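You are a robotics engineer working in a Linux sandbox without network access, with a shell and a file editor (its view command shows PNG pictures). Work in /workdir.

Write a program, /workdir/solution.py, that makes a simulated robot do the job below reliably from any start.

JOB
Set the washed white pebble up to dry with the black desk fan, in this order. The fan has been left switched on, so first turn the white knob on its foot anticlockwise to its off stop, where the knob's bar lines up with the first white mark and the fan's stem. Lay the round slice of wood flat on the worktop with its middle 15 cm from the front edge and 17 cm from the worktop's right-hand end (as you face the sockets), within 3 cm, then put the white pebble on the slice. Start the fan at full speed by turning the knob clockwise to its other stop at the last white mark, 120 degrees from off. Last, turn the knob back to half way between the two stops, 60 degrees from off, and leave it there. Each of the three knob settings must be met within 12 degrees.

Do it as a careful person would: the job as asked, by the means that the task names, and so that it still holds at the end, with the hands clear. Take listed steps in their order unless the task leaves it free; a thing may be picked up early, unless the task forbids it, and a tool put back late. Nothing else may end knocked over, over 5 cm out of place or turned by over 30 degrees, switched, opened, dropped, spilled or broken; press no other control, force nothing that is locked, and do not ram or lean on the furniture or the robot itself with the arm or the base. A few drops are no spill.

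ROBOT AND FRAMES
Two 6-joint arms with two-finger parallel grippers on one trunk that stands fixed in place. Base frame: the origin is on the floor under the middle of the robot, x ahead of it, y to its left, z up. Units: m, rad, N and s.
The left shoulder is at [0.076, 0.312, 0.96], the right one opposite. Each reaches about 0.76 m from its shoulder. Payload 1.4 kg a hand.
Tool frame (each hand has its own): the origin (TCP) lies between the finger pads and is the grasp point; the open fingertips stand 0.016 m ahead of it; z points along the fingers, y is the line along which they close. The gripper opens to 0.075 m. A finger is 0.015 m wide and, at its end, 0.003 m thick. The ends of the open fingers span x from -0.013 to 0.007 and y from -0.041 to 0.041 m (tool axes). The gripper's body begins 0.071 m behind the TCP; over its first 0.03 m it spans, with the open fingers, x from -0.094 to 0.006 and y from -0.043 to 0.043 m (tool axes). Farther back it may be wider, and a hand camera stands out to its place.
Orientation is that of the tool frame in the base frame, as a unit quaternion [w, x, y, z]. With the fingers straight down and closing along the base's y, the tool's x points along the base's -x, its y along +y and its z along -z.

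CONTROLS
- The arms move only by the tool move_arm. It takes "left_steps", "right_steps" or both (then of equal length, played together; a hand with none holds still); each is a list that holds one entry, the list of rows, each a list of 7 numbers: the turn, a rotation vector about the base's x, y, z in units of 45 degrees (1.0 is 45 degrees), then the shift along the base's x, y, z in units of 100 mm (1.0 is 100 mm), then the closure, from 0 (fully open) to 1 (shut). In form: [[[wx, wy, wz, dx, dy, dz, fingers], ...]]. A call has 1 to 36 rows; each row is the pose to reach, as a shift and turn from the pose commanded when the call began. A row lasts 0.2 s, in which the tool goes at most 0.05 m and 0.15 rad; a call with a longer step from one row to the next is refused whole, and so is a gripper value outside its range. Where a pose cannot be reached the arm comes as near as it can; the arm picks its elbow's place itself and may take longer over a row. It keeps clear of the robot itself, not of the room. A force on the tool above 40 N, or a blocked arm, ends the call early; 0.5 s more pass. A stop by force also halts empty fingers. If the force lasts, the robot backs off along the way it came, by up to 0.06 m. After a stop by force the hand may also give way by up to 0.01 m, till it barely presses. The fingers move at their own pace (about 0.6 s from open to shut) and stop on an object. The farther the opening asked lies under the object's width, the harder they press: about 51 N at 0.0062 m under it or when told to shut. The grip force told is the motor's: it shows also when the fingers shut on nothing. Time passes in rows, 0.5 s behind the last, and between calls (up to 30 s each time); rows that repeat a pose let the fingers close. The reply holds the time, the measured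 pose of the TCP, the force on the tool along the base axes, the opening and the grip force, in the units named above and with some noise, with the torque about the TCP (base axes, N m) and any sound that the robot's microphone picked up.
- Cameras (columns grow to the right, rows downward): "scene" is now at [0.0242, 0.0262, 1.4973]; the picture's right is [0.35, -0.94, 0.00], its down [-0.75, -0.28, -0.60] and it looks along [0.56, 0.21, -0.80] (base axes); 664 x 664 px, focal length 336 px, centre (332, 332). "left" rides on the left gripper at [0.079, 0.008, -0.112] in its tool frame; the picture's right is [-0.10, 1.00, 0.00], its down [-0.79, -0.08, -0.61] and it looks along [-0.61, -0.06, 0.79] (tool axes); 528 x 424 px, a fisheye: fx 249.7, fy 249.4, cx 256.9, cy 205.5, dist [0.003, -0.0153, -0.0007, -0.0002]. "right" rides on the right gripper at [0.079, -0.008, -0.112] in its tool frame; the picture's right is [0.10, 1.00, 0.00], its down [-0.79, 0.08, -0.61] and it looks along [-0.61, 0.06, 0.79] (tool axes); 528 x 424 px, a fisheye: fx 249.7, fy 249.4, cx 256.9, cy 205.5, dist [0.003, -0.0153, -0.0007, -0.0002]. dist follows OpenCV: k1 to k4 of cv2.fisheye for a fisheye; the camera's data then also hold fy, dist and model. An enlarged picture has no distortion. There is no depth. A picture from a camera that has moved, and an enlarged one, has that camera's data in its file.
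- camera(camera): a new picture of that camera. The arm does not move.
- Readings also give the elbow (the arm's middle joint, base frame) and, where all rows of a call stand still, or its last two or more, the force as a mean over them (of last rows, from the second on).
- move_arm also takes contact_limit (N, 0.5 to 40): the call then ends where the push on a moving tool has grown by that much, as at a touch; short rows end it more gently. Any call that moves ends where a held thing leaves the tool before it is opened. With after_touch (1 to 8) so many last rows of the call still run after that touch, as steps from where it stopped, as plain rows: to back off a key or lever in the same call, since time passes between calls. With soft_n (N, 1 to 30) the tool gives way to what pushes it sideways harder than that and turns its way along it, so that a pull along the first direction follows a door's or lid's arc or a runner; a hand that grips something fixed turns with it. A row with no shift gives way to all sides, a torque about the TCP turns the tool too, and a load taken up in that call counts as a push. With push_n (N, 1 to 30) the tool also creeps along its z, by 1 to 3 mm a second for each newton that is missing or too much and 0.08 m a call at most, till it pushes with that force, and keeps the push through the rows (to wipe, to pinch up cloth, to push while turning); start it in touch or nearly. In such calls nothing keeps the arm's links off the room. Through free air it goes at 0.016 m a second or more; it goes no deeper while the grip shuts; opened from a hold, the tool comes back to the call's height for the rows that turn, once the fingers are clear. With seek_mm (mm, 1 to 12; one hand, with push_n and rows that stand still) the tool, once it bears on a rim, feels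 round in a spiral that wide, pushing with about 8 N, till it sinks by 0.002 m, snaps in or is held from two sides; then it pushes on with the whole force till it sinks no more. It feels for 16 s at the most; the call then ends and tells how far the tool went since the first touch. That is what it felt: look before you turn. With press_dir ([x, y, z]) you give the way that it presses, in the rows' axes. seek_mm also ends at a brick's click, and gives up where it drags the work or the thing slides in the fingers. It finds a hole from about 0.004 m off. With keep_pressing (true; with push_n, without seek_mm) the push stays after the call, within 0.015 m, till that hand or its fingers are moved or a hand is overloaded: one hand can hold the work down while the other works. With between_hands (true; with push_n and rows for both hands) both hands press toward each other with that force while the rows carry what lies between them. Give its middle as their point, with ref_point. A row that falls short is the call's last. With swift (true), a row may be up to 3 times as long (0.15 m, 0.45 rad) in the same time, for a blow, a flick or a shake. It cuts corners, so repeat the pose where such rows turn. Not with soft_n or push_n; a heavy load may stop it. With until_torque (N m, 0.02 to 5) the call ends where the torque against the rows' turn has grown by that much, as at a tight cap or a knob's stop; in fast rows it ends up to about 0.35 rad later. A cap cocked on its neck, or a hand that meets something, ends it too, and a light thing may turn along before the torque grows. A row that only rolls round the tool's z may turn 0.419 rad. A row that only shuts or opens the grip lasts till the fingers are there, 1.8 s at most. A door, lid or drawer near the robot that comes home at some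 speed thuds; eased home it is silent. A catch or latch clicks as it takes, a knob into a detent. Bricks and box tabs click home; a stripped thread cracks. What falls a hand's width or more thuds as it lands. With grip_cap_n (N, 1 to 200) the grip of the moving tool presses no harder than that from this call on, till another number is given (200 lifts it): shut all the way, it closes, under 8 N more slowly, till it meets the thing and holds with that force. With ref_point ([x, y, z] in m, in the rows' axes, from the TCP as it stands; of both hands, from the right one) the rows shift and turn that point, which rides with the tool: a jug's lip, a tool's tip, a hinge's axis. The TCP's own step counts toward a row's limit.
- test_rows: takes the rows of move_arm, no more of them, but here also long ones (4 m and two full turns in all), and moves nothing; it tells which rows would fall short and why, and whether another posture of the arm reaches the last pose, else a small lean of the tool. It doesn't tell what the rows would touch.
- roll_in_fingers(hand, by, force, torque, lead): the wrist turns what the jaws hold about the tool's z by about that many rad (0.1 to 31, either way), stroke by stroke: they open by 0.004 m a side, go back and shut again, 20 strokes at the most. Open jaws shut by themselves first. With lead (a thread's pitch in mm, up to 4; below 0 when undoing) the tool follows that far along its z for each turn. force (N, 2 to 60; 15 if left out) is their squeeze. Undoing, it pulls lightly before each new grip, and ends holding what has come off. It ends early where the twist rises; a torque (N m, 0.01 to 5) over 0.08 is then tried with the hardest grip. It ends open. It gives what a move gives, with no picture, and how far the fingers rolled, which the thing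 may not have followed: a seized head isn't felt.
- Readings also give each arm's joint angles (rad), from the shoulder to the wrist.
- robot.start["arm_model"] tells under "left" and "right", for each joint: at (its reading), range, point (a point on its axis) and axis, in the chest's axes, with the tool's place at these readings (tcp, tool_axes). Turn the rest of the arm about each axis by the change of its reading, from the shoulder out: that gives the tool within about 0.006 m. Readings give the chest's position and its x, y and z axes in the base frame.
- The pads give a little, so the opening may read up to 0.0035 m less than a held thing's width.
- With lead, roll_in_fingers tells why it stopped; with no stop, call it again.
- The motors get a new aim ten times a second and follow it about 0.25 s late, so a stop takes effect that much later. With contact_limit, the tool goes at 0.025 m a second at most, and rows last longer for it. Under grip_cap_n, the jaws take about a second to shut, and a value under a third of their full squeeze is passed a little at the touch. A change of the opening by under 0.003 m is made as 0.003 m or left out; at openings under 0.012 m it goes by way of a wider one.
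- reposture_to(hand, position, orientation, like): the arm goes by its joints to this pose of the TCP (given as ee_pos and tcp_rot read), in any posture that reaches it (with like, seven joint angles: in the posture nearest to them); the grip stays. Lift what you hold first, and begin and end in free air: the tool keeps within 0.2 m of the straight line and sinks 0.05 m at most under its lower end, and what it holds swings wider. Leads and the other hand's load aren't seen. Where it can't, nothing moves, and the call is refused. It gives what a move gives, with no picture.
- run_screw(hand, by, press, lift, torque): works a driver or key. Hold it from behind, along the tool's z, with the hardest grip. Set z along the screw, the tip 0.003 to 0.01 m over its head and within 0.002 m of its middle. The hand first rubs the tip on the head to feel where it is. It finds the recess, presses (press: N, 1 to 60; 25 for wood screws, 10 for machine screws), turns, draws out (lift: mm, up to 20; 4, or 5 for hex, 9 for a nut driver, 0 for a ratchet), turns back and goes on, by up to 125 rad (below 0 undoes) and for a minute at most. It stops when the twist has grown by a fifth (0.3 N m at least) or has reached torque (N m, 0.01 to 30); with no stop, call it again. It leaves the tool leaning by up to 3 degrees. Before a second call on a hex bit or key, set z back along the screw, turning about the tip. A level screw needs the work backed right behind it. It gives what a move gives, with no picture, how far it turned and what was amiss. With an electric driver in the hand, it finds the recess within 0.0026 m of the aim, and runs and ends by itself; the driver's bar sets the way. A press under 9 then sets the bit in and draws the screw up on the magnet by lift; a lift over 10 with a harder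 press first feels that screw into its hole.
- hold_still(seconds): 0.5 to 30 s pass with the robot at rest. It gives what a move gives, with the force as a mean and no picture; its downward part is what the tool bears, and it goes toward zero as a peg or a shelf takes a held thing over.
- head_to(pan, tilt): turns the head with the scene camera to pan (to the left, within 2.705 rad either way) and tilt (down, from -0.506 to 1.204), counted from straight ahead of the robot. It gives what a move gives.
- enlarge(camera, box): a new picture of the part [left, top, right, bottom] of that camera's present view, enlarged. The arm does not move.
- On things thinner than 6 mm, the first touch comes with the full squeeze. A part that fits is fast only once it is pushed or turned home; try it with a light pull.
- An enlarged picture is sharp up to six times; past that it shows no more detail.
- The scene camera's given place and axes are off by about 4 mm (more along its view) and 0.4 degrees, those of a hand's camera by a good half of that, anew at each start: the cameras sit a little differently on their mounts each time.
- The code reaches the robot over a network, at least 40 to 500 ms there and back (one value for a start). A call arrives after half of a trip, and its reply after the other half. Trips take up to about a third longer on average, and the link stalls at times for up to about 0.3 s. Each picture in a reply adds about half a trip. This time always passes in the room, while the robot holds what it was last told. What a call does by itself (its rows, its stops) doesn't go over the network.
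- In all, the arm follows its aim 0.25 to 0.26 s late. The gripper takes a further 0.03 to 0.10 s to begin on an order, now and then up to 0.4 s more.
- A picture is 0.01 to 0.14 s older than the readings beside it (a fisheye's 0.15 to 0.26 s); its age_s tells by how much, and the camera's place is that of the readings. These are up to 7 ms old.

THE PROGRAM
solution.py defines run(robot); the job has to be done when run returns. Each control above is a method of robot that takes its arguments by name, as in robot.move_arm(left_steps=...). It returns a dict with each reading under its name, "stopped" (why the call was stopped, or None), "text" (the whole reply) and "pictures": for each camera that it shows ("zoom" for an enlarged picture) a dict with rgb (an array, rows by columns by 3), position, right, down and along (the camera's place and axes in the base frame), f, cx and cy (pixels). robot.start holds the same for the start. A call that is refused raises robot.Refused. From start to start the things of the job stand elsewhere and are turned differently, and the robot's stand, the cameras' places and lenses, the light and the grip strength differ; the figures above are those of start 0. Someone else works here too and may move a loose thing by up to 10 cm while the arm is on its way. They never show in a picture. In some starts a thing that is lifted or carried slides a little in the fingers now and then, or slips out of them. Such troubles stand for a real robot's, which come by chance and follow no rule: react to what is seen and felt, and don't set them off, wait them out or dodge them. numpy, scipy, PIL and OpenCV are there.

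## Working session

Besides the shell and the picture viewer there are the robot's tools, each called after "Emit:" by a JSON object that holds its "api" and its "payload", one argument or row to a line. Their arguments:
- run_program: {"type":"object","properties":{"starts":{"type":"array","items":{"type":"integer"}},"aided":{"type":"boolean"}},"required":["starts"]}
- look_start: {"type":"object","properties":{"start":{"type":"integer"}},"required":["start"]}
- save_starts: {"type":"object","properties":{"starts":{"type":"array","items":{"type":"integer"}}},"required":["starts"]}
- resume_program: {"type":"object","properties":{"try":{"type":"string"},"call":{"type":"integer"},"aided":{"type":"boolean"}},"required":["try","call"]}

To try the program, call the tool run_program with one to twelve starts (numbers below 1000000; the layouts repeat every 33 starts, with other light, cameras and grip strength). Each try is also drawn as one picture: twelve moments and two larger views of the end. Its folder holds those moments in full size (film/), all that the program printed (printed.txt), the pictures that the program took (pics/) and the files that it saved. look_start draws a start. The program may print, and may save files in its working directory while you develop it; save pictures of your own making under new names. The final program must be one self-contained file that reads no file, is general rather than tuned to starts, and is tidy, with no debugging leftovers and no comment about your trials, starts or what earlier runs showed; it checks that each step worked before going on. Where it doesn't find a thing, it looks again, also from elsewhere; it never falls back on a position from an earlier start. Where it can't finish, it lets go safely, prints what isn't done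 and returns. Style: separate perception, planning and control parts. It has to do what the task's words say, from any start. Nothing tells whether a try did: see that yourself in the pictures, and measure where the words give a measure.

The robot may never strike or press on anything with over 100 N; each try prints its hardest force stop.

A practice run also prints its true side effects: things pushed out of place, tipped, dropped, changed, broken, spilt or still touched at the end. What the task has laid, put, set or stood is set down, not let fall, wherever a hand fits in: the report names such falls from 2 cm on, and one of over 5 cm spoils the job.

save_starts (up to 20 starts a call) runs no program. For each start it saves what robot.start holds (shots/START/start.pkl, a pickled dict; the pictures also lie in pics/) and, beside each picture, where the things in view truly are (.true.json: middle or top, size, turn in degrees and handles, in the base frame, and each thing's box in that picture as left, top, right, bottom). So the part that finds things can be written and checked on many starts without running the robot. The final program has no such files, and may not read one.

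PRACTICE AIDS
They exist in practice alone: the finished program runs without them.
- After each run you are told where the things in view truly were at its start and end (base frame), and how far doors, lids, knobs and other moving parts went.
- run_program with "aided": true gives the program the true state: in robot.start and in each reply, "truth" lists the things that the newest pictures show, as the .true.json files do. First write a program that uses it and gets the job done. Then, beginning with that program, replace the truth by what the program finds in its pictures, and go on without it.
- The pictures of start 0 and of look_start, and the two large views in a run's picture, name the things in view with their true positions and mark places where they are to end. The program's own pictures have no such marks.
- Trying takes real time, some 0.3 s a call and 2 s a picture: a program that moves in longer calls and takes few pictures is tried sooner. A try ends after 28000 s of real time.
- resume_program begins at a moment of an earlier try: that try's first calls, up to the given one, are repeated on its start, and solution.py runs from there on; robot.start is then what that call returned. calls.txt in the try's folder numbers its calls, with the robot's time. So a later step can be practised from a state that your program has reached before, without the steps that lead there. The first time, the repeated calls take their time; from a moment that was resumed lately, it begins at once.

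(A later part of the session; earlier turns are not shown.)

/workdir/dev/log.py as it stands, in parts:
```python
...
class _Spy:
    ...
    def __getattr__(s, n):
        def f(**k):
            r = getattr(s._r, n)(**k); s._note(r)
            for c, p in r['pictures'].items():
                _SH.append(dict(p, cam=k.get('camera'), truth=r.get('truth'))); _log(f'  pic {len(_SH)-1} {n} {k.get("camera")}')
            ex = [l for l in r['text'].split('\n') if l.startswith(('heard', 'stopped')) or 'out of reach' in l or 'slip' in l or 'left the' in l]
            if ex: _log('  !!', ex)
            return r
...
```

```bash
cd /workdir && cat src/42_stroke.py src/60_knob.py; cat dev/ks.sh
```

```text
class Stroke:
    """One push on a half of the knob's bar, with the fingertip on the drum's shoulder.

    The tip is a narrow blade, one corner of which (the anchor) is kept at a
    lever along the bar.  While the blade's outer corner leads, that is the
    anchor, and the stroke ends before the blade lies flat across the axis.
    """

    def __init__(self, angle, sense, heading, corners):
        """sense: 1 is clockwise.  corners: the blade's left and right, from the TCP."""
        self.sense, self.corners = sense, corners
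        outer, inner = corners if sense > 0 else corners[::-1]
        skew = sense * (90 * DEG - heading - angle)
        self.anchor, self.room = (outer, skew - 8 * DEG) if skew > 22 * DEG else (inner, np.inf)
        self.lever = np.interp(skew / DEG, [45, 75], [8.5, 11]) * MM

    def directions(self, knob):
        """Out along the pushed half of the bar, and square to it."""
        return -self.sense * level(-knob.angle), level(90 * DEG - knob.angle)

    def behind_bar(self, knob, gap, height):
        """The TCP for a tip that is a gap short of the bar, at a height over the knob's foot."""
        along, push = self.directions(knob)
        out = along * (self.lever + 7 * MM) / 2
        blade = flat(np.linspace(*self.corners, 25) - self.anchor) + out
        lead = (blade[blade @ along <= BAR_HALF_LENGTH] @ push).max()
        back = BAR_HALF_WIDTH + TIP_BULGE + gap + 0.6 * lead
        return knob.foot + out - push * back + UP * height - self.anchor

    def offset(self, knob, tcp):
        """The anchor as seen from the knob's foot."""
        return tcp + self.anchor - knob.foot

    def off_lever(self, knob, tcp):
        """The shift along the bar that brings the anchor to its lever."""
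        along = self.directions(knob)[0]
        return along * (self.lever - self.offset(knob, tcp) @ along)


class KnobTurner:
    """Walks the knob round with the shut fingertip of an arm, in strokes."""

    HOVER, PRESSED, LIFTED = 38 * MM, 3 * MM, 52 * MM
    STEP, CLOSE_ENOUGH = 15 * DEG, 5 * DEG
    LEAST_FORCE, MORE_FORCE, MOST_FORCE = 0.5, 0.9, 6.0

    def __init__(self, arm, head):
        self.arm, self.head = arm, head
        head.find_knob()
        self.heading = head.ahead + 11 * DEG
        self.axes = tool_axes(self.heading, 60 * DEG, 90 * DEG)
        self.knob = head.knob
        self.gap = 3.7 * MM

    def set_to(self, *settings):
        """Turns the knob to each setting in turn, and parks the arm."""
        self.arm.move(self.outside(), self.axes, closure=1.0)
        try:
            self.approach()
            for setting in settings:
                self.turn_to(setting)
        finally:
            self.arm.move(self.stand_off(), self.axes)
            self.arm.move(self.outside())
            self.arm.park()

    def turn_to(self, setting):
        """Strokes the bar till the head's camera sees it at the setting."""
        goal = setting - self.head.ahead
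        for strokes_left in range(12, -1, -1):
            angle = self.head.see_knob()
            if abs(goal - angle) < self.CLOSE_ENOUGH:
                return
            if not strokes_left:
                raise Failure(f"the knob stays at {(angle + self.head.ahead) / DEG:.0f} degrees")
            past_stop = {KNOB_OFF: -4 * DEG, KNOB_FULL: 4 * DEG}.get(setting, 0.0)
            self.stroke(angle, goal + past_stop - angle)
            self.arm.move(self.stand_off(), self.axes)

    def outside(self):
        return self.knob.foot - level(self.heading + 8 * DEG) * 0.17 + UP * 0.11

    def stand_off(self):
        """Where the hand is near the knob and out of the head's line of sight."""
        tip = self.knob.foot - level(self.heading + 35 * DEG) * 50 * MM + UP * self.HOVER
        return tip - self.axes @ TIP_CORNERS.mean(0)

    def approach(self):
        """Brings the fingertip up to the knob, which is sought widely first and then closely."""
        angles = self.head.see_knob() + np.array([-8, 0, 8]) * DEG
        for tries in ([(0.045, 0.0, 110, 0.055), (0.07, 0.02, 110, 0.07), (0.025, 0.01, 130, 0.055)],
                      [(0.0, 0.0, 55, 0.012), (0.01, 0.005, 70, 0.02)]):
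            for back, up, half_width, reach in tries:
                self.arm.move(self.stand_off() - level(self.heading) * back + UP * up)
                seen = self.finder(half_width).find(self.knob, reach, [reach / 2] * 3, 4 * DEG,
                                                    angles=angles, depths=(0.92, 1, 1.08))
                if seen.support > 0.6:
                    self.knob = seen
                    break
            else:
                raise Failure("the hand camera does not find the knob")

    def finder(self, half_width):
        view = self.arm.peek(self.knob.foot + UP * 12 * MM, half_width)
        return KnobFinder(view, view.project(self.arm.on_hand(FINGER_OUTLINE)))

    def look(self, first, last):
        """Follows the knob with the hand camera; its angle lies between two bounds."""
        low, high = sorted((first, last))
        seen = self.finder(50).find(self.knob, 5 * MM, np.array([1, 2, 1.5]) * MM, 0.5 * DEG,
                                    angles=np.arange(low, high + DEG, 6 * DEG))
        if seen.support > 0.5:
            self.knob = replace(seen, angle=float(np.clip(seen.angle, low, high)))

    def stroke(self, angle, by):
        """Sets the tip down behind the bar, turns it by up to so much and lifts the tip again."""
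        arm = self.arm
        self.knob = replace(self.knob, angle=angle)
        plan = Stroke(angle, np.sign(by), self.heading, (TIP_CORNERS + arm.tip_error) @ self.axes.T)
        for _ in range(4):
            arm.settle(plan.behind_bar(self.knob, self.gap, self.HOVER), self.axes)
            self.look(angle - 8 * DEG, angle + 8 * DEG)
            if np.linalg.norm(flat(plan.behind_bar(self.knob, self.gap, 0) - arm.position)) < 2 * MM:
                break
        slack = flat(arm.aim[0] - arm.position)
        arm.move(plan.behind_bar(self.knob, self.gap, self.PRESSED) + slack, step=6 * MM)
        if self.on_shoulder(plan):
            self.push(plan, min(abs(by), plan.room), slack)
        else:
            on_bar = plan.offset(self.knob, arm.position)[2] > DRUM_HEIGHT
            self.gap = np.clip(self.gap + (1 if on_bar else -1) * MM, 2 * MM, 7 * MM)
        off_bar = -plan.directions(self.knob)[1]
        arm.move(*arm.chain.leaning(self.pressed(plan) + slack, self.axes, off_bar, 1.5 * MM, 0.3), step=6 * MM)
        arm.shift(UP * (self.LIFTED - self.PRESSED), step=12 * MM)

    def pressed(self, plan):
        """The aim that keeps the tip where it is and bears it down on the shoulder."""
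        return self.arm.position + UP * (self.PRESSED - plan.offset(self.knob, self.arm.position)[2])

    def on_shoulder(self, plan):
        offset = plan.offset(self.knob, self.arm.position)
        return np.hypot(*offset[:2]) < 18 * MM and DRUM_HEIGHT - 3 * MM < offset[2] < BAR_TOP - 4 * MM

    def push(self, plan, amount, slack):
        """Leads the tip round in steps, with more force where it does not follow."""
        arm, force, start, travel = self.arm, self.LEAST_FORCE, self.knob.angle, 0.0
        trim = np.zeros(3)
        for _ in range(24):
            left = amount - max(plan.sense * (self.knob.angle - start), travel - 30 * DEG)
            if left < 3 * DEG or force > self.MOST_FORCE or not self.on_shoulder(plan):
                return
            step, direction = min(self.STEP, left), plan.directions(self.knob)[1]
            position, before = arm.position, plan.offset(self.knob, arm.position)
            drift = plan.off_lever(self.knob, position)
            trim = np.clip(0.8 * trim + 0.7 * drift, -6 * MM, 6 * MM)
            hold = self.pressed(plan) + slack + drift + trim
            if not arm.move(*arm.chain.leaning(hold, self.axes, direction, step * plan.lever, force), step=4 * MM):
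                return
            if np.linalg.norm(arm.position - position) > 0.7 * MM or arm.clicked:
                self.look(self.knob.angle - plan.sense * 6 * DEG, self.knob.angle + plan.sense * 54 * DEG)
            gone = (plan.offset(self.knob, arm.position) - before) @ direction / plan.lever
            travel += gone
            if gone < step / 3:
                force += self.MORE_FORCE
            else:
                force = max(force - self.MORE_FORCE * gone / step, self.LEAST_FORCE)


for d in runs/$1_*; do echo -n "$d: "; grep "^TIP\|^STROKE\|stopped\|out of reach" $d/log.txt | sed 's/STROKE from //; s/ -> true /→/; s/ by /:/' | cut -c1-100 | tr '\n' '|'; echo; done
```

```bash
cd /workdir && grep -n "^KNOB\|^STROKE\|^HEAD\|^FIND\|^TIP\|!!" runs/034_start52/log.txt | sed 's/  */ /g' | cut -c1-150 | head -90; cat /tmp/a.txt /tmp/b.txt
```

```text
10:TIP [ 3.8 2.2 -2.4]
13:FIND reach 25 [-13.5 4.5 5.9] lean [ 0. -0.] angle 86 support 0.96
17:FIND reach 25 [-13.4 4.5 5.9] lean [ 0. -0.] angle 86 support 0.96
20:HEAD 84.6 0.96 true 85.0 [668.2 -80.4 946. ]
23:FIND reach 55 [-13.1 5. 38.9] lean [ 2.7 -3.7] angle 82 support 0.90
26:FIND reach 12 [ 3.7 5.7 -2.5] lean [ 3. -5.9] angle 85 support 0.92
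27:KNOB seen 85 0.92 true 85.0 foot [658.7 -69.6 982.4] a [29. 41.] b [-47.7 -46.7] h 47.4
29:HEAD 84.6 0.96 true 85.0 [668.2 -80.4 946. ]
32:KNOB seen 86 0.95 true 85.0 foot [658.6 -68.8 979.1] a [ 9.9 21.8] b [-9.7 -8.3] h 42.5
35:KNOB seen 86 0.96 true 85.0 foot [658.5 -68.7 978.7] a [ 9. 21.] b [-10. -8.6] h 39.8
36: !! ['heard: click']
40:STROKE from 85 by -89 -> true 60.0
43:HEAD 59.2 0.96 true 60.0 [668.2 -80.4 946. ]
46:KNOB seen 61 0.94 true 60.0 foot [657.5 -69. 979.2] a [ 8.1 19.5] b [ -8. -11.8] h 36.0
49:KNOB seen 61 0.95 true 60.0 foot [657.8 -69.5 979.4] a [ 7.1 18.5] b [ -9.6 -13.5] h 36.4
53:KNOB seen 60 0.97 true 58.4 foot [656.5 -72.4 977. ] a [ 5.9 17.2] b [ -7.5 -11.7] h 16.0
56:KNOB seen 48 0.95 true 46.6 foot [656.1 -72.9 977.2] a [ 7.1 17.2] b [ -7.2 -13.5] h 15.9
59:KNOB seen 32 0.94 true 31.1 foot [656. -73. 977.] a [ 7.1 15.2] b [ -7.3 -16.2] h 15.9
62:KNOB seen 17 0.94 true 15.6 foot [655.9 -72.2 976.9] a [ 7.6 13.2] b [ -7. -17.6] h 16.3
63: !! ['heard: click']
66:KNOB seen 1 0.93 true -0.0 foot [655.3 -70.9 976.6] a [ 7.9 10.3] b [ -7.8 -19.6] h 16.7
69:STROKE from 60 by -63 -> true 0.1
72:HEAD -0.4 0.96 true 0.1 [668.2 -80.4 946. ]
202:FIND reach 25 [-7.2 -1.6 5.7] lean [ 0. -0.] angle 0 support 0.97
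205:HEAD -0.3 0.97 true 0.1 [668.2 -80.4 946. ]
208:FIND reach 55 [-17. 2.8 39.8] lean [ 2.8 -4.8] angle 1 support 0.91
211:FIND reach 12 [ 4. 4.9 -1.9] lean [ 2.8 -5.3] angle 1 support 0.94
212:KNOB seen 1 0.94 true 0.1 foot [655.2 -72.6 983.8] a [-50.3 -47.7] b [-42.1 -53.8] h 22.2
214:HEAD -0.3 0.97 true 0.1 [668.2 -80.4 946. ]
219:KNOB seen 1 0.93 true 0.1 foot [655.1 -70.2 979.9] a [-8.6 -6. ] b [-11.1 -22.8] h 27.6
224:KNOB seen 1 0.92 true 0.5 foot [655. -71.2 979.7] a [-8.8 -6.1] b [ -7.2 -18.9] h 24.6
228:STROKE from 0 by 124 -> true 0.6
231:HEAD 0.2 0.97 true 0.6 [668.2 -80.4 946. ]
236:KNOB seen 1 0.93 true 0.6 foot [654.9 -71.4 979.5] a [-8.7 -6. ] b [ -7.4 -19.1] h 23.2
240:STROKE from 1 by 124 -> true 0.7
243:HEAD 0.3 0.97 true 0.7 [668.2 -80.4 946. ]
248:KNOB seen 1 0.92 true 0.7 foot [654.7 -70.4 979.9] a [-8.5 -5.9] b [ -7.9 -19.6] h 23.1
252:STROKE from 1 by 124 -> true 0.6
255:HEAD 0.2 0.97 true 0.6 [668.2 -80.4 946. ]
260:KNOB seen 1 0.93 true 0.4 foot [654.6 -70.8 979.7] a [-9.2 -6.6] b [ -5.4 -17.1] h 26.1
264:KNOB seen 1 0.93 true 0.3 foot [651. -70.6 977.2] a [-1.7 1. ] b [ 3.6 -8. ] h 27.7
267:STROKE from 1 by 124 -> true 0.2
270:HEAD -0.3 0.97 true 0.2 [668.2 -80.4 946. ]
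275:KNOB seen 1 0.91 true 0.6 foot [653.8 -71.2 980.2] a [-12.5 -9.8] b [ -7. -18.6] h 17.4
280:KNOB seen 2 0.93 true 0.7 foot [654.7 -70.9 980. ] a [-9.4 -6.7] b [ -7.3 -18.9] h 22.8
284:STROKE from 0 by 124 -> true 0.7
287:HEAD 0.3 0.97 true 0.7 [668.2 -80.4 946. ]
292:KNOB seen 1 0.92 true 0.5 foot [655.2 -70.1 981.4] a [-9.1 -6.4] b [ -8. -19.6] h 20.8
296:STROKE from 1 by 124 -> true 0.6
299:HEAD 0.2 0.97 true 0.6 [668.2 -80.4 946. ]
304:KNOB seen 1 0.93 true 0.4 foot [655.4 -71.7 979.5] a [-9.2 -6.5] b [ -4.5 -16.2] h 26.3
309:KNOB seen 1 0.93 true 0.2 foot [655.1 -71.9 980. ] a [-10.4 -7.8] b [ -7.3 -19. ] h 21.2
313:STROKE from 1 by 124 -> true 0.5
316:HEAD 0.2 0.97 true 0.5 [668.2 -80.4 946. ]
321:KNOB seen 1 0.91 true 0.5 foot [654.9 -71.7 979.8] a [-9.8 -7.1] b [ -7.1 -18.7] h 20.8
325:STROKE from 1 by 124 -> true 0.7
328:HEAD 0.3 0.97 true 0.7 [668.2 -80.4 946. ]
333:KNOB seen 1 0.91 true 0.6 foot [654.6 -71.3 980. ] a [-9.4 -6.7] b [ -6.8 -18.5] h 20.5
337:STROKE from 1 by 124 -> true 0.6
340:HEAD 0.2 0.97 true 0.6 [668.2 -80.4 946. ]
345:KNOB seen 1 0.92 true 0.6 foot [654.6 -70.9 979.8] a [-9.9 -7.2] b [ -7. -18.7] h 20.9
349:STROKE from 1 by 124 -> true 0.7
352:HEAD 0.3 0.97 true 0.7 [668.2 -80.4 946. ]
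357:KNOB seen 1 0.94 true 0.6 foot [654.5 -70.2 979.6] a [-8.1 -5.4] b [ -7.2 -18.9] h 23.6
361:STROKE from 1 by 124 -> true 0.6
364:HEAD 0.1 0.97 true 0.5 [668.2 -80.4 946. ]
369:KNOB seen 1 0.93 true 0.5 foot [654.5 -70.3 980. ] a [-9.3 -6.7] b [ -7.2 -18.9] h 22.3
373:STROKE from 1 by 124 -> true 0.6
376:HEAD 0.3 0.97 true 0.6 [668.2 -80.4 946. ]
382:FIND reach 25 [-7. -1.5 5.6] lean [ 0. -0.] angle 1 support 0.97
385:HEAD 0.1 0.97 true 0.6 [668.2 -80.3 946. ]
388:FIND reach 55 [-17.2 2.7 39.7] lean [ 2.8 -4.9] angle 2 support 0.92
391:FIND reach 12 [ 3.3 5.7 -1.7] lean [ 2.9 -5.3] angle 1 support 0.94
392:KNOB seen 1 0.94 true 0.6 foot [654.4 -71.9 983.9] a [-48.7 -46. ] b [-42.6 -54.3] h 20.6
394:HEAD 0.1 0.97 true 0.6 [668.2 -80.3 946. ]
399:KNOB seen 2 0.93 true 0.6 foot [655.5 -71.9 980.1] a [-8.7 -6. ] b [ -7.8 -19.4] h 28.2
403:STROKE from 1 by 124 -> true 0.7
406:HEAD 0.2 0.97 true 0.7 [668.2 -80.3 946. ]
411:KNOB seen 2 0.94 true 0.6 foot [655.4 -72.2 979.6] a [-8.8 -6.1] b [ -7.8 -19.5] h 24.2
415:STROKE from 1 by 124 -> true 0.4
418:HEAD -0.2 0.97 true 0.4 [668.2 -80.3 946. ]
423:KNOB seen 1 0.92 true 0.4 foot [654.7 -70.8 979.9] a [-8.8 -6.2] b [ -7.6 -19.3] h 21.9
427:STROKE from 1 by 124 -> true 0.6
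430:HEAD 0.2 0.97 true 0.6 [668.2 -80.3 946. ]
435:KNOB seen 1 0.93 true 0.6 foot [654.7 -70.9 979.9] a [-8.5 -5.8] b [ -7.2 -18.9] h 24.1
439:STROKE from 1 by 124 -> true 0.6
442:HEAD 0.1 0.97 true 0.6 [668.2 -80.3 946. ]
447:KNOB seen 1 0.92 true 0.5 foot [654.7 -71.4 980. ] a [-8.4 -5.8] b [ -7.1 -18.7] h 22.2
451:STROKE from 1 by 124 -> true 0.7
454:HEAD 0.2 0.97 true 0.7 [668.2 -80.3 946. ]
[663. -30. 946.]
 0.27    L40L40L40L40l15r/-2   L25L25L25L25L15lr/16           LLLLL15lr/36              LPl15r/34
 0.22     L40L40L40L15llr/-3      L25L25L25L15lr/16            LLLL15lr/36              Ll15lr/16
 0.17                      .         L25L25L15lr/16             LLL15lr/35              Ll15lr/19
 0.12            L40L15llr/1            L25L15lr/16              LL15lr/35                 Llr/37
 0.07              L15llr/28               L15lr/32               l15lr/21                 llr/34
[ 713. -130.  946.]
 0.27                 X/1000                 X/1000             L40Pl15r/5          L25Ll15lrr/11
 0.22     L40L40L40L15lrr/-4      L25L25L25L15rr/15             LLLL15r/34             Ll15lrr/16
 0.17                      .         L25L25L15rr/16              LLL15r/35             Ll15lrr/16
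 0.12            L40L15lrr/1            L25L15rr/16               LL15r/35                 Lrr/39
 0.07              L15lrr/28               L15rr/34               l15rr/21                 lrr/40
```

```bash
cd /workdir && sed -n 27,72p runs/034_start52/log.txt | grep -v "pic" | sed 's/  */ /g' | cut -c1-150;  sed -n 205,268p runs/034_start52/log.txt | sed 's/  */ /g' | cut -c1-150; sh dev/ks.sh 034 | cut -c1-300
```

```text
KNOB seen 85 0.92 true 85.0 foot [658.7 -69.6 982.4] a [29. 41.] b [-47.7 -46.7] h 47.4
HEAD 84.6 0.96 true 85.0 [668.2 -80.4 946. ]
 mv r [ 638.5 -90.3 1026.5] lag [0.2 1.2 1.8] dq [ 2 0 -3 0 2 3] F [3. 0.8 0.2] gap 0.0 dial 85.0
KNOB seen 86 0.95 true 85.0 foot [658.6 -68.8 979.1] a [ 9.9 21.8] b [-9.7 -8.3] h 42.5
 mv r [ 638. -89.3 1023.5] lag [0.5 1.7 0.8] dq [ 2 1 2 -11 -2 1] F [-2.8 -1.2 -0.6] gap 0.0 dial 85.0
KNOB seen 86 0.96 true 85.0 foot [658.5 -68.7 978.7] a [ 9. 21.] b [-10. -8.6] h 39.8
 !! ['heard: click']
 mv r [ 641.7 -88.3 1008. ] lag [ -2.8 2. -21.4] dq [ 4 24 17 -3 -4 3] F [-1.3 -0.5 4.8] gap 0.0 dial 57.3
 mv r [ 641.7 -88.5 1007.6] lag [ -1.4 2.3 -21. ] dq [ 3 29 10 -3 -5 1] F [-7. -2.3 3. ] gap 0.0 dial 57.0
 mv r [ 640.2 -87. 1029.5] lag [0.1 0.8 6.1] dq [ 0 -5 -9 5 -6 1] F [-2.2 -1.3 -2.4] gap 0.0 dial 60.0
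STROKE from 85 by -89 -> true 60.0
 mv r [ 611.1 -104.1 1016.5] lag [-1.6 -1.6 8.2] dq [ -4 -19 10 -10 -8 -4] F [5.9 2.6 2.5] gap 0.0 dial 60.0
HEAD 59.2 0.96 true 60.0 [668.2 -80.4 946. ]
 mv r [ 643.2 -91. 1020.1] lag [-0.3 0.7 3.1] dq [ 2 -4 -4 4 3 -1] F [5.9 0.6 0.8] gap 0.0 dial 60.0
KNOB seen 61 0.94 true 60.0 foot [657.5 -69. 979.2] a [ 8.1 19.5] b [ -8. -11.8] h 36.0
 mv r [ 641.7 -91.3 1020.9] lag [-0.5 0.5 3.5] dq [ 0 -7 6 -10 -4 -2] F [ 0.2 -0.3 -1.1] gap 0.0 dial 60.0
KNOB seen 61 0.95 true 60.0 foot [657.8 -69.5 979.4] a [ 7.1 18.5] b [ -9.6 -13.5] h 36.4
 mv r [641.3 -91.9 998.1] lag [ -0.2 0.3 -10.8] dq [ 0 15 10 -11 -2 -1] F [ 0. -0.3 2. ] gap 0.0 dial 59.8
 mv r [641.8 -92.3 997.7] lag [ 2.1 1.1 -10.4] dq [ 0 24 -6 -4 -4 -2] F [-5.6 -2.5 1.3] gap 0.0 dial 58.5
KNOB seen 60 0.97 true 58.4 foot [656.5 -72.4 977. ] a [ 5.9 17.2] b [ -7.5 -11.7] h 16.0
 mv r [644.3 -94. 997.7] lag [ 1.7 -0.2 -12.8] dq [ -1 24 1 -10 -1 -3] F [-7.1 -2. 1. ] gap 0.0 dial 46.6
KNOB seen 48 0.95 true 46.6 foot [656.1 -72.9 977.2] a [ 7.1 17.2] b [ -7.2 -13.5] h 15.9
 mv r [646.9 -94.1 997.5] lag [ 0.9 -0. -12.4] dq [-1 21 -1 0 -2 -5] F [-5.8 -1.8 0.9] gap 0.0 dial 31.1
KNOB seen 32 0.94 true 31.1 foot [656. -73. 977.] a [ 7.1 15.2] b [ -7.3 -16.2] h 15.9
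 mv r [649.8 -92.2 997.8] lag [ 0. -0.8 -12.9] dq [-3 19 1 3 -6 -7] F [-9.6 -2.6 0. ] gap 0.0 dial 15.6
KNOB seen 17 0.94 true 15.6 foot [655.9 -72.2 976.9] a [ 7.6 13.2] b [ -7. -17.6] h 16.3
 !! ['heard: click']
 mv r [651.9 -89.9 997.8] lag [ -0.2 0.3 -13. ] dq [ 1 19 -1 7 1 -5] F [-8.7 -2. -0.6] gap 0.0 dial 0.0
KNOB seen 1 0.93 true -0.0 foot [655.3 -70.9 976.6] a [ 7.9 10.3] b [ -7.8 -19.6] h 16.7
 mv r [652.9 -91.8 997.9] lag [ -0.5 -0.8 -13.4] dq [ 1 18 1 10 7 0] F [-2.8 -0.8 0.5] gap 0.0 dial 0.0
 mv r [ 652.3 -91.5 1022.2] lag [ 0.1 -1.1 11.3] dq [ 0 -14 -7 4 7 0] F [ 0.8 0.8 -1. ] gap 0.0 dial 0.1
STROKE from 60 by -63 -> true 0.1
 mv r [ 605.4 -107.3 1014.4] lag [ 0.9 -0.6 8.2] dq [-1 -9 -7 2 1 -1] F [7.7 2.8 0.3] gap 0.0 dial 0.1
HEAD -0.4 0.96 true 0.1 [668.2 -80.4 946. ]
HEAD -0.3 0.97 true 0.1 [668.2 -80.4 946. ]
 mv r [ 564.7 -134.2 967. ] lag [10.3 8.6 25. ] dq [ 34 -10 -154 209 73 -34] F [-7.8 -0.5 -0.6] gap 0.0 dial 0.1
 pic 44 enlarge right
FIND reach 55 [-17. 2.8 39.8] lean [ 2.8 -4.8] angle 1 support 0.91
 mv r [ 593.1 -125.5 1010. ] lag [ 9.2 10.8 21.8] dq [ 38 23 -183 216 79 -31] F [-3.9 -1.6 -0.3] gap 0.0 dial 0.1
 pic 45 enlarge right
FIND reach 12 [ 4. 4.9 -1.9] lean [ 2.8 -5.3] angle 1 support 0.94
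KNOB seen 1 0.94 true 0.1 foot [655.2 -72.6 983.8] a [-50.3 -47.7] b [-42.1 -53.8] h 22.2
 pic 46 enlarge scene
HEAD -0.3 0.97 true 0.1 [668.2 -80.4 946. ]
 mv r [ 634.8 -93.1 1010. ] lag [ 6.7 9.4 28.7] dq [ 32 24 -205 230 75 -28] F [-1.7 -0.4 -1.1] gap 0.0 dial 0.1
 mv r [ 635.2 -93.3 1011. ] lag [ 6.4 9.8 27.7] dq [ 32 25 -201 226 72 -27] F [-0.1 0. -0.5] gap 0.0 dial 0.1
 mv r [ 635.2 -92.7 1011.6] lag [ 6.2 9.5 27.1] dq [ 32 25 -200 226 73 -28] F [3.4 0.7 2. ] gap 0.0 dial 0.1
 pic 47 enlarge right
KNOB seen 1 0.93 true 0.1 foot [655.1 -70.2 979.9] a [-8.6 -6. ] b [-11.1 -22.8] h 27.6
 mv r [ 635.4 -89. 1009.3] lag [ 5.7 8.3 25.5] dq [ 29 22 -193 225 69 -29] F [ 0.2 -0.6 -0.8] gap 0.0 dial 0.3
 mv r [ 633.8 -90.1 1006. ] lag [ 7. 8.8 28.8] dq [ 29 22 -201 226 68 -29] F [-3.4 -0.3 -2.1] gap 0.0 dial 0.5
 mv r [ 635. -89.8 1008.4] lag [ 6.3 8.5 26.4] dq [ 29 23 -197 227 71 -30] F [4.8 1.6 0.2] gap 0.0 dial 0.5
 pic 48 enlarge right
KNOB seen 1 0.92 true 0.5 foot [655. -71.2 979.7] a [-8.8 -6.1] b [ -7.2 -18.9] h 24.6
 mv r [642. -91. 996.2] lag [-1. 8.3 -8.6] dq [ 32 25 -139 250 70 -31] F [0. 0. 4.3] gap 0.0 dial -0.0
 mv r [647.3 -92.6 995.7] lag [ 2.1 6.9 -8.1] dq [ 30 34 -156 257 77 -33] F [-12.1 -3.4 4.3] gap 0.0 dial -0.0
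 mv r [643. -93.9 999.8] lag [ 6.4 8.2 36.8] dq [ 30 12 -212 241 77 -32] F [-0.5 -0.2 -2.8] gap 0.0 dial 0.6
STROKE from 0 by 124 -> true 0.6
 mv r [ 602.1 -116.3 992.2] lag [ 4. 8. 33.5] dq [ 31 -16 -158 209 67 -33] F [ 4.9 2.1 -0.7] gap 0.0 dial 0.6
 pic 49 enlarge scene
HEAD 0.2 0.97 true 0.6 [668.2 -80.4 946. ]
 mv r [ 634.7 -90.8 1005.6] lag [ 6.5 9.2 29. ] dq [ 30 21 -201 228 70 -29] F [-1.3 0.4 -1.5] gap 0.0 dial 0.6
 mv r [ 634.6 -90.4 1006.1] lag [ 6.6 9.1 28.5] dq [ 30 21 -195 218 70 -28] F [-3.5 -0.2 -1.9] gap 0.0 dial 0.6
 mv r [ 635. -90.1 1006.8] lag [ 6.3 8.9 27.8] dq [ 29 21 -195 221 68 -29] F [-3. -0.9 -1.6] gap 0.0 dial 0.6
 pic 50 enlarge right
KNOB seen 1 0.93 true 0.6 foot [654.9 -71.4 979.5] a [-8.7 -6. ] b [ -7.4 -19.1] h 23.2
 mv r [641.4 -90. 996.1] lag [-0.5 8.6 -8.7] dq [ 31 28 -144 253 63 -31] F [-0.7 -1.8 4.1] gap 0.0 dial -0.0
 mv r [646. -91.8 995.8] lag [ 2.8 7.5 -8.4] dq [ 30 38 -163 262 72 -33] F [-6.6 -0.8 2.3] gap 0.0 dial -0.0
 mv r [642.8 -92.8 999.6] lag [ 6. 8.5 36.8] dq [ 30 12 -214 244 72 -33] F [ 0.2 0.8 -2.8] gap 0.0 dial 0.7
STROKE from 1 by 124 -> true 0.7
 mv r [ 600.5 -117.6 992.3] lag [ 5.5 9.1 33.2] dq [ 33 -10 -165 210 68 -32] F [5.2 1.7 0.3] gap 0.0 dial 0.7
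 pic 51 enlarge scene
HEAD 0.3 0.97 true 0.7 [668.2 -80.4 946. ]
 mv r [ 634.6 -90.9 1005.8] lag [ 6.5 10.2 28.6] dq [ 32 22 -200 225 73 -30] F [-3.1 -0.6 -2.1] gap 0.0 dial 0.7
 mv r [ 635.9 -90.7 1007.7] lag [ 5.2 10.6 26.7] dq [ 34 21 -194 225 74 -25] F [ 0.7 -0.4 0.5] gap 0.0 dial 0.7
 mv r [ 634.9 -89.6 1007.1] lag [ 5.6 10. 27.3] dq [ 31 21 -195 224 68 -30] F [ 2.6 0.5 -0.6] gap 0.0 dial 0.7
 pic 52 enlarge right
KNOB seen 1 0.92 true 0.7 foot [654.7 -70.4 979.9] a [-8.5 -5.9] b [ -7.9 -19.6] h 23.1
 mv r [640.9 -88.4 996.4] lag [-0.9 9.8 -8.6] dq [ 34 28 -140 244 68 -31] F [-1.2 -1. 4.8] gap 0.0 dial -0.0
 mv r [645.8 -90.4 996. ] lag [ 1.8 8.9 -8.2] dq [ 32 37 -160 260 71 -33] F [-7.3 -2.6 3.8] gap 0.0 dial -0.0
 mv r [642.2 -91.1 999.9] lag [ 5.4 9.6 36.9] dq [ 31 10 -205 230 71 -32] F [-0.1 -0.4 -1.4] gap 0.0 dial 0.6
STROKE from 1 by 124 -> true 0.6
 mv r [ 600.7 -114.7 992.6] lag [ 5. 7.2 33.3] dq [ 30 -14 -160 207 68 -32] F [ 5.3 1.4 -0.7] gap 0.0 dial 0.6
 pic 53 enlarge scene
HEAD 0.2 0.97 true 0.6 [668.2 -80.4 946. ]
 mv r [ 635. -87.6 1009.7] lag [ 5.2 9. 25.1] dq [ 31 22 -193 227 71 -30] F [-0.4 0.6 -1.2] gap 0.0 dial 0.6
 mv r [ 635.1 -88.1 1009.8] lag [ 4.8 8.9 25. ] dq [ 30 21 -194 233 70 -31] F [-0.8 -1.2 -1.3] gap 0.0 dial 0.5
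 mv r [ 634.2 -87.6 1009.7] lag [ 5.4 8.1 25.1] dq [ 28 22 -200 241 68 -31] F [-0.8 -0.5 0. ] gap 0.0 dial 0.4
 pic 54 enlarge right
KNOB seen 1 0.93 true 0.4 foot [654.6 -70.8 979.7] a [-9.2 -6.6] b [ -5.4 -17.1] h 26.1
 mv r [ 643.4 -87. 1006.5] lag [ -3.7 6.1 -18.9] dq [ 29 28 -134 276 65 -33] F [-0.7 -0.4 4.5] gap 0.0 dial 0.3
 mv r [ 638. -78.7 1007. ] lag [ -8.2 5.8 -19.4] dq [ 33 10 -127 309 73 -42] F [4.7 1.4 3.2] gap 0.0 dial 0.3
 pic 55 enlarge right
KNOB seen 1 0.93 true 0.3 foot [651. -70.6 977.2] a [-1.7 1. ] b [ 3.6 -8. ] h 27.7
 mv r [ 646.1 -79.2 1006.6] lag [ -1.6 5.5 -21.5] dq [ 31 37 -157 309 80 -38] F [-4.5 -0.4 3.7] gap 0.0 dial 0.2
 mv r [ 640.7 -80.4 1010.3] lag [ 3.8 6.7 23.8] dq [ 30 21 -211 272 82 -37] F [-0.5 0. -1.7] gap 0.0 dial 0.2
STROKE from 1 by 124 -> true 0.2
 mv r [ 597.6 -115.4 986.7] lag [ 4.5 7.7 36.5] dq [ 31 -22 -160 213 67 -36] F [ 5.3 2.1 -0.7] gap 0.0 dial 0.2
runs/034_start46: TIP [ 2.4 -1.4 -4.6]|85:-88→-0.0|-1:125→41.0|41:84→82.4|83:42→119.6|120:-59→81.6|82:-21→51.3|50:10→77.0|77:-17→59.5|
runs/034_start47: TIP [ 5.2 -1.6 -3.5]|86:-89→0.1|0:125→43.5|44:81→59.6|60:65→79.9|80:44→119.9|120:-60→110.6|111:-51→78.7|79:-19→60.1|
runs/034_start48: TIP [ 0.7 -1.4 -2.6]|85:-89→0.0|-0:125→60.4|60:64→119.8|120:-59→80.2|81:-20→60.4|
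runs/034_start49: TIP [ 3.4  0.3 -4.8]|85:-89→0.3|  !! ['stopped in row 17 (left hand): the force on the tool passed its limit at 40 N (the readings a|0:125→34.2|34:90→78.7|79:46→120.0|120:-59→78.3|79:-18→59.8|
runs/034_start50: TIP [ 1.  -0.6 -2.9]|85:-88→0.0|-0:125→60.1|60:64→81.7|82:43→120.0|120:-59→79.9|80:-20→59.7|
runs/034_start51: TIP [ 0.  -0.2 -0.2]|85:-89→60.6|60:-64→59.5|60:-63→0.0|-1:125→45.0|44:80→70.0|70:54→120.0|120:-60→81.3|81:-21→80.9|81:-21→60.1|
runs/034_start52: TIP [ 3.8  2.2 -2.4]|85:-89→60.0|60:-63→0.1|0:124→0.6|1:124→0.7|1:124→0.6|1:124→0.2|0:124→0.7|1:124→0.6|1:124→0.5|1:124→0.7|1:124→0.6|1:124→0.7|1:124→0.6|1:124→0.6|1:124→0.7|1:124→0.4|1:124→0.6|1:124→0.6|1:124→0.7|1:124→0.7|1:124→0.6|1:124→0.7|1:124→0.7|1:124→0.8|1:124→0.7|1:124→0.
runs/034_start53: TIP [ 3.3  1.6 -5.1]|85:-89→-0.0|-0:125→60.4|60:64→119.8|120:-60→81.0|81:-21→60.5|
runs/034_start54: TIP [ 3.5 -3.2 -4.6]|86:-89→0.6|1:124→60.3|60:64→119.4|120:-59→71.5|72:-11→59.7|
runs/034_start55: TIP [ 3.4  1.2 -3.5]|85:-89→-0.0|-0:125→60.3|60:65→119.6|119:-59→77.7|78:-17→60.2|
runs/034_start56: TIP [ 1.  -0.8  0.8]|86:-89→-0.0|0:125→60.3|60:64→72.2|73:52→119.3|119:-59→89.2|90:-29→59.4|
runs/034_start57: TIP [ 2.4 -1.2 -0.5]|85:-89→0.0|-0:124→60.5|60:64→120.0|121:-60→79.1|79:-19→60.3|
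```

```bash
cd /workdir && sed -n 73,204p runs/034_start52/log.txt | grep -v "pic\|^SEE" | sed 's/  */ /g' | cut -c1-170 | grep -v "mv l"
```

```text
 mv r [ 605.5 -107.5 1014.2] lag [ 0.8 -0.4 8.4] dq [ 0 -10 -8 2 2 -1] F [5.3 1.7 0.3] gap 0.0 dial 0.1
 mv r [ 496.6 -124.6 1085.9] lag [-2.8 0.4 0.7] dq [ 6 -8 1 13 8 6] F [2.9 0.5 1.4] gap 0.0 dial 0.1
 mv r [ 452. -357.1 1119.3] lag [-2. -2.9 0.7] dq [ -6 -12 14 -12 2 -7] F [3.3 0.7 2. ] gap 0.0 dial 0.1
THINGS [354.6 186.6 922. ] [547. 87.3 926.5] goal [450.2 -78.4 910. ] true [350. 187. 916.] [543. 86. 926.]
PLAN draw r h72 p46 lean 0 to [360.2 146.6] leeway 0.0
 mv r [ 297.2 -5.9 1025.7] lag [-0.5 0.6 0.1] dq [ 2 8 -12 13 -2 -8] F [-2.2 -3.1 -2.9] gap 0.0749 dial 0.1
 mv r [342.8 149.9 994.9] lag [-0.2 1.3 2.8] dq [ 1 -1 -6 1 -2 0] F [-1.6 -3.3 -1.6] gap 0.0749 dial 0.1
NEAR [-17.3 25.4 23.3]
 mv r [352.3 255.8 993.2] lag [-0.8 2.4 4.9] dq [ 2 42 -98 44 -1 3] F [1.2 3.5 0.4] gap 0.0749 dial 0.1
 mv r [351.9 256.7 982. ] lag [-0.5 2.7 17.4] dq [ 2 -24 -2 -14 0 3] F [ 0.8 2.2 -3. ] gap 0.0749 dial 0.1
 mv r [ 351.8 258.5 1004. ] lag [-0.3 1.4 2.2] dq [ 1 23 -51 22 -2 -3] F [-0.5 -2. -1.1] gap 0.0749 dial 0.1
NEAR [-0.6 4. 0. ]
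CONFIRM True error [-17.3 25.4 23.3]
 mv r [352.4 259.4 949.1] lag [-0.9 0.5 -7.6] dq [ 2 0 28 -26 -1 -3] F [3.7 7. 5.1] gap 0.0749 dial 0.1
 mv r [351.4 259.9 948. ] lag [ 0.1 -0. -16.5] dq [ 3 19 19 -20 12 -3] F [2.8 4.2 5.9] gap 0.0749 dial 0.1
TOUCH error [-17.3 25.4 24. ]
 mv r [351.5 259.5 947.9] lag [ -0. 0.4 -12.7] dq [ 4 21 1 -4 12 -3] F [-2.8 -5.5 1.2] gap 0.0749 dial 0.1
 mv r [351.7 255.4 949.6] lag [ -4.3 -11.8 -14.4] dq [-1 0 15 52 8 -7] F [3.7 7.7 1.6] gap 0.0749 dial 0.1
 mv r [346.4 245.2 949.4] lag [ -3.6 -14.4 -14.2] dq [ -4 -4 18 59 5 -10] F [3.8 7.4 2.5] gap 0.0749 dial 0.1
NEST True true [350. 187. 916.]
 mv r [350.4 200.4 947.9] lag [ -1.3 -12.2 -12.7] dq [ -7 -1 19 37 5 -11] F [2.8 8.2 2. ] gap 0.0749 dial 0.1
NEST True true [353. 151. 916.]
 mv r [349.6 200.1 967.3] lag [ 0.8 0.3 -4.4] dq [ 0 15 -14 13 3 -4] F [-3.7 -5.7 -1.3] gap 0.0749 dial 0.1
 mv r [ 349.4 199.4 1023.8] lag [ 1. 1. -5.6] dq [ 1 16 -12 8 5 -3] F [-3.8 -5.8 -2.1] gap 0.0749 dial 0.1
 mv r [ 297.4 -2.8 1026.6] lag [-0.7 -2.5 -0.8] dq [-1 -8 10 -1 4 4] F [2.5 2.2 1.3] gap 0.0749 dial 0.1
 mv r [ 448.8 -359.8 1119.9] lag [ 1.2 -0.2 0.1] dq [ 2 2 3 -9 9 10] F [-2.8 0.6 -2.7] gap 0.0749 dial 0.1
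THINGS [354.7 145.4 922. ] [547. 87.3 926.5] goal [450.2 -78.4 910. ] true [350. 146. 916.] [543. 86. 926.]
PLAN draw r h108 p46 lean 0 to [450.2 -78.4] leeway 0.0
 mv r [ 297.5 -7.6 1027. ] lag [-0.8 2.3 -1.2] dq [ 3 14 -14 10 -5 -1] F [ 0.9 -0.9 1.1] gap 0.0749 dial 0.1
 mv r [ 365.5 113. 1002. ] lag [ 1.4 -0.5 0. ] dq [ -3 7 -12 9 -2 -6] F [-0.8 -1.3 -0.7] gap 0.0749 dial 0.1
 mv r [ 366.1 111.2 1002.6] lag [ 1.3 -0.5 -4.2] dq [-2 5 6 -5 2 -1] F [1.6 1.2 1.1] gap 0.0749 dial 0.1
 mv r [367.7 109.7 992.8] lag [-0.1 -0. 1.6] dq [ 1 -4 0 0 1 -1] F [-7.2 -6.4 -3.8] gap 0.0749 dial 0.1
NEAR [-10.1 15.6 15.2]
 mv r [324.8 199.8 968.4] lag [ 5.2 7.9 20.2] dq [ 1 43 -149 37 1 0] F [-22.3 -29.8 -15.5] gap 0.0749 dial 0.1
 mv r [324.5 202. 964.5] lag [ 7.2 8.9 33.3] dq [ 0 23 -153 29 4 1] F [2.6 3.8 0.7] gap 0.0749 dial 0.1
 mv r [327.2 203.2 967.3] lag [ 6.7 10.1 31.8] dq [ 1 18 -134 12 1 1] F [6.3 5.9 1. ] gap 0.0749 dial 0.1
NEAR [-1.6 7.2 0. ]
CONFIRM True error [-10.1 15.6 15.2]
 mv r [329. 207.5 942.3] lag [ 4.9 5.8 -8.6] dq [ 5 1 40 -72 22 2] F [ 2.5 1.6 10.2] gap 0.0746 dial 0.1
 mv r [328.6 207.2 941.7] lag [ 5.3 6.1 -18. ] dq [ 7 16 43 -79 31 -1] F [ 3.2 0.3 12.8] gap 0.0746 dial 0.1
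TOUCH error [-10.1 15.6 17.3]
 mv r [328.4 206.9 941.9] lag [ 5.5 6.4 -13.1] dq [ 7 16 25 -63 31 -1] F [-2.2 -4.2 8.8] gap 0.0746 dial 0.1
 mv r [331.9 203.2 941.4] lag [ 7.9 -4. -12.6] dq [ -4 -1 40 -36 43 -1] F [2.5 2.9 8.7] gap 0.0746 dial 0.1
 mv r [332.1 200.5 940.8] lag [ 10.2 -12.1 -12. ] dq [-13 -9 39 -5 56 2] F [2. 4.7 8.1] gap 0.0749 dial 0.1
 mv r [332.5 198.7 940.7] lag [ 12.1 -18.6 -11.9] dq [-18 -12 30 31 70 -10] F [1.7 7.3 7.1] gap 0.0749 dial 0.1
 mv r [333.8 192.4 940.6] lag [ 12.8 -19.2 -11.8] dq [-19 -14 32 29 78 -8] F [1.5 6.9 7.2] gap 0.0749 dial 0.1
NEST True true [352. 139. 916.]
 mv r [352.5 148.2 938.5] lag [ 14.1 -20.3 -9.7] dq [-22 -15 26 24 88 2] F [2. 5.2 4.9] gap 0.0749 dial 0.1
NEST True true [373. 103. 916.]
 mv r [375.2 103. 936.5] lag [ 11.8 -21. -7.7] dq [-24 -19 27 18 83 5] F [2.1 5. 6.5] gap 0.0749 dial 0.1
NEST True true [394. 59. 916.]
 mv r [395.2 55.1 934.4] lag [ 8.6 -18.6 -5.6] dq [-20 -21 27 5 77 16] F [2.1 4.1 6. ] gap 0.0749 dial 0.1
 mv r [395.1 55.3 934.5] lag [ 5.3 -16.3 -5.7] dq [-11 -26 35 -2 79 22] F [4.1 2.9 6.5] gap 0.0749 dial 0.1
 mv r [394.9 55.3 934.7] lag [ 2.2 -14. -5.9] dq [ -5 -26 37 -1 75 20] F [3.4 3.8 6.2] gap 0.0749 dial 0.1
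NEST True true [412. 12. 916.]
 mv r [405.9 20.8 932. ] lag [ 7.1 -21.9 -3.2] dq [-26 -24 19 18 78 27] F [1.3 4.5 5.9] gap 0.0749 dial 0.1
 mv r [409.5 9.9 931.5] lag [ 8.4 -19.1 -2.7] dq [-24 -13 3 20 72 20] F [-6.3 1.7 3.4] gap 0.0749 dial 0.1
NEST True true [427. -31. 916.]
 mv r [428.3 -37.2 930. ] lag [ 9.9 -13.8 -1.2] dq [-21 -4 -7 -2 51 18] F [-6.4 1.5 3.9] gap 0.0749 dial 0.1
 mv r [428.7 -36.1 930.3] lag [11.1 -9.3 -1.5] dq [-13 -3 -7 -20 51 26] F [-6.3 -1. 4.8] gap 0.0749 dial 0.1
 mv r [429.1 -35.2 930.7] lag [12. -5.7 -1.9] dq [ -6 -2 -6 -34 51 25] F [-6.6 -1. 4.8] gap 0.0749 dial 0.1
NEST True true [443. -75. 916.]
 mv r [427.2 -32.9 933.1] lag [ 1.9 -2.3 12.6] dq [ 0 -36 3 -8 22 28] F [4.2 1.8 4.4] gap 0.0749 dial 0.1
 mv r [422.3 -43.5 989.5] lag [ 6.8 8.3 22.3] dq [ 2 -12 -56 -7 -27 15] F [-8.3 -1.6 -3.2] gap 0.0749 dial 0.1
 mv r [290. -15.5 998.6] lag [ 6.7 10.2 27.2] dq [ 37 0 -86 27 72 -12] F [3. 1.7 1.5] gap 0.0749 dial 0.1
 mv r [ 440.5 -365.8 1091.4] lag [ 9.5 5.8 28.6] dq [ 70 32 -99 28 126 -18] F [-4.8 0.5 -4. ] gap 0.0749 dial 0.1
THINGS [443. -81.2 922. ] [547.1 87.4 926.5] goal [450.2 -78.4 910. ] true [439. -82. 916.] [543. 86. 926.]
PLAN carry l h-24 p37 -> l h-45 p37 [443. -81.2]
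NEAR [-0.4 -0.8 3. ]
NEAR [-0.6 -1.1 0.5]
CONFIRM True error [-0.4 -0.8 3. ]
TOUCH error [-0.4 -0.8 3.5]
NEAR centred [-0.9 -0.5 3.5]
TOUCH error [-0.9 -0.5 9.2]
THINGS [443.3 -81.4 922. ] [445.4 -74.2 938.5] goal [450.2 -78.4 910. ] true [439. -82. 916.] [442. -79. 938.]
FIND reach 25 [-7.2 -1.6 5.7] lean [ 0. -0.] angle 0 support 0.97
 mv r [ 501.1 -146.1 1036. ] lag [ 5.8 12.1 20. ] dq [ 51 22 -163 198 84 -21] F [0. 0.2 3.2] gap 0.0 dial 0.1
```

```bash
cd /workdir && n=$(grep -n "324.8  199.8\|324.8 199.8" runs/034_start52/log.txt | cut -d: -f1); echo $n; head -$n runs/034_start52/log.txt | grep -c "^  pic"; awk '{print}' runs/034_start52/calls.txt | awk '$4=="camera"||$4=="enlarge"{k++; print k-1, $0}' | sed -n 22,30p; head -3 runs/034_start52/calls.txt; cat > solution.py <<'E'
def run(robot):
    print(robot.start["text"])
E
```

```text
122
30
21 47 55.4 s enlarge
22 51 59.8 s enlarge
23 55 66.3 s enlarge
24 58 75.8 s camera
25 62 86.2 s camera
26 68 95.4 s camera
27 70 97.2 s camera
28 75 106.6 s enlarge
29 80 121.3 s camera
1 2.2 s move_arm
2 3.8 s move_arm
3 6.8 s move_arm
```

Emit:
{"api": "resume_program", "payload": {
  "try": "034_start52",
  "call": 81,
  "aided": true
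}}

```text
start 52: the program ran to its end; ended at 125 s after 0 calls; force stops 0; side effects: wood plaque is still touched; picture: runs/035_start52/film.png
truly, at the start (base frame, m): desk fan speed dial middle [0.663, -0.08, 0.957], turned to 85.0 degrees (shut 0.0, open 120.0); wood plaque middle [0.35, 0.187, 0.916], turned -172.0 degrees; spot before the fan top [0.448, -0.08, 0.91], turned 0.0 degrees; white quartz pebble middle [0.543, 0.086, 0.926], turned 31.0 degrees; measuring jug middle [0.478, 0.36, 0.982], turned -90.0 degrees; kettle switch middle [0.621, 0.323, 0.948], turned to 0.0 degrees (shut 0.0, open 14.0)
truly, at the end (base frame, m): desk fan speed dial middle [0.663, -0.08, 0.957], turned to 0.1 degrees (shut 0.0, open 120.0); wood plaque middle [0.35, 0.146, 0.917], turned -170.0 degrees; spot before the fan top [0.448, -0.08, 0.91], turned 0.0 degrees; white quartz pebble middle [0.543, 0.086, 0.926], turned 31.0 degrees; measuring jug middle [0.478, 0.36, 0.982], turned -90.0 degrees; kettle switch middle [0.621, 0.323, 0.948], turned to 0.0 degrees (shut 0.0, open 14.0); kettle middle [0.718, 0.347, 1.024], turned -90.0 degrees; kettle base middle [0.718, 0.378, 0.921], turned -90.0 degrees
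truly, parts that move: desk fan speed dial turns from 0 (shut) to 120 (open) degrees: 85 at the start, 0 to 85 on the way, 0.1 at the end; kettle switch turns from 0 (shut) to 14 (open) degrees: 0 at the start, 0 to 0 on the way, 0 at the end; desk fan vanes turns from 0 (shut) to 180 (open) degrees: 55.8 at the start, 55.8 to 48830.7 on the way, 48830.7 at the end; fan socket switch turns from -7 (shut) to 7 (open) degrees: 7 at the start, 7 to 7 on the way, 7 at the end; kettle socket switch turns from -7 (shut) to 7 (open) degrees: 7 at the start, 7 to 7 on the way, 7 at the end; kettle lid turns from 0 (shut) to 82 (open) degrees: -0 at the start, -0 to -0 on the way, -0 at the end; left cupboard door turns from 0 (shut) to 94 (open) degrees: 0 at the start, 0 to 0 on the way, 0 at the end
clock: 125.4
left_ee_pos: [0.2603, 0.4693, 1.0496]
left_tcp_rot: [0.202, -0.33, 0.92, 0.071]
left_contact_force: [0.9, 0.6, 0.4]
left_torque: [-0.05, 0.01, -0.03]
left_finger_gap: 0.0749
left_grip_force: 0.1
left_joint angles: [-0.705, -0.232, 0.0, 1.765, 1.178, 1.56, -0.016]
left_elbow: [0.0289, 0.274, 1.217]
right_ee_pos: [0.3251, 0.1998, 0.9683]
right_tcp_rot: [-0.199, 0.744, -0.554, -0.316]
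right_contact_force: [-21.7, -29.7, -15.5]
right_torque: [0.07, -0.03, 0.04]
right_finger_gap: 0.0749
right_grip_force: 0.0
right_joint angles: [0.956, 1.037, 0.0, 0.412, 1.204, 0.956, -0.747]
right_elbow: [0.202, -0.0982, 1.0951]
right joints allow a turn about the tool's z of: [0.0, -1.222]
chest position: [0.0001, -0.0002, 0.9601]
chest axes: [[1.0, 0.0, 0.0], [0.0, 1.0, 0.0], [0.0, 0.0, 1.0]]
head pan, tilt: [0.002, 0.799]
```

```bash
cd /workdir && python - <<'E'
from dev.sub import sub
sub('dev/log.py',"""if l.startswith(('heard', 'stopped')) or 'out of reach' in l or 'slip' in l or 'left the' in l]""","""if l and not l.startswith(('clock', 'left_', 'right_', 'chest', 'head pan', 'right joints allow', 'left joints allow', 'picture', 'truth'))]""")
E
cat src/*.py dev/log.py > solution.py
```

```text
(no output)
```

Emit:
{"api": "run_program", "payload": {
  "starts": [52],
  "aided": true
}}

```text
start 52: the program ran to its end; ended at 392 s after 287 calls; force stops 1, the hardest at 40 N; side effects: none; picture: runs/036_start52/film.png
truly, at the start (base frame, m): desk fan speed dial middle [0.663, -0.08, 0.957], turned to 85.0 degrees (shut 0.0, open 120.0); wood plaque middle [0.35, 0.187, 0.916], turned -172.0 degrees; spot before the fan top [0.448, -0.08, 0.91], turned 0.0 degrees; white quartz pebble middle [0.543, 0.086, 0.926], turned 31.0 degrees; measuring jug middle [0.478, 0.36, 0.982], turned -90.0 degrees; kettle switch middle [0.621, 0.323, 0.948], turned to 0.0 degrees (shut 0.0, open 14.0)
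truly, at the end (base frame, m): desk fan speed dial middle [0.663, -0.08, 0.957], turned to 59.7 degrees (shut 0.0, open 120.0); wood plaque middle [0.446, -0.078, 0.916], turned -170.0 degrees; spot before the fan top [0.448, -0.08, 0.91], turned 0.0 degrees; white quartz pebble middle [0.45, -0.074, 0.938], turned 10.0 degrees; measuring jug middle [0.478, 0.36, 0.982], turned -90.0 degrees; desk fan vanes middle [0.691, -0.08, 1.175], turned to 283793.8 degrees (shut 0.0, open 180.0); desk fan middle [0.733, -0.08, 1.109], turned -90.0 degrees; kettle switch middle [0.621, 0.323, 0.948], turned to 0.0 degrees (shut 0.0, open 14.0)
truly, parts that move: desk fan speed dial turns from 0 (shut) to 120 (open) degrees: 85 at the start, -0 to 120 on the way, 59.7 at the end; kettle switch turns from 0 (shut) to 14 (open) degrees: 0 at the start, 0 to 0 on the way, 0 at the end; desk fan vanes turns from 0 (shut) to 180 (open) degrees: 55.8 at the start, 55.8 to 283794 on the way, 283794 at the end; fan socket switch turns from -7 (shut) to 7 (open) degrees: 7 at the start, 7 to 7 on the way, 7 at the end; kettle socket switch turns from -7 (shut) to 7 (open) degrees: 7 at the start, 7 to 7 on the way, 7 at the end; kettle lid turns from 0 (shut) to 82 (open) degrees: -0 at the start, -0 to -0 on the way, -0 at the end; left cupboard door turns from 0 (shut) to 94 (open) degrees: 0 at the start, 0 to 0 on the way, 0 at the end; right cupboard door turns from 0 (shut) to 94 (open) degrees: 0 at the start, 0 to 0 on the way, 0 at the end
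Done: the pebble lies on the slice before the fan, which runs at half speed.
```

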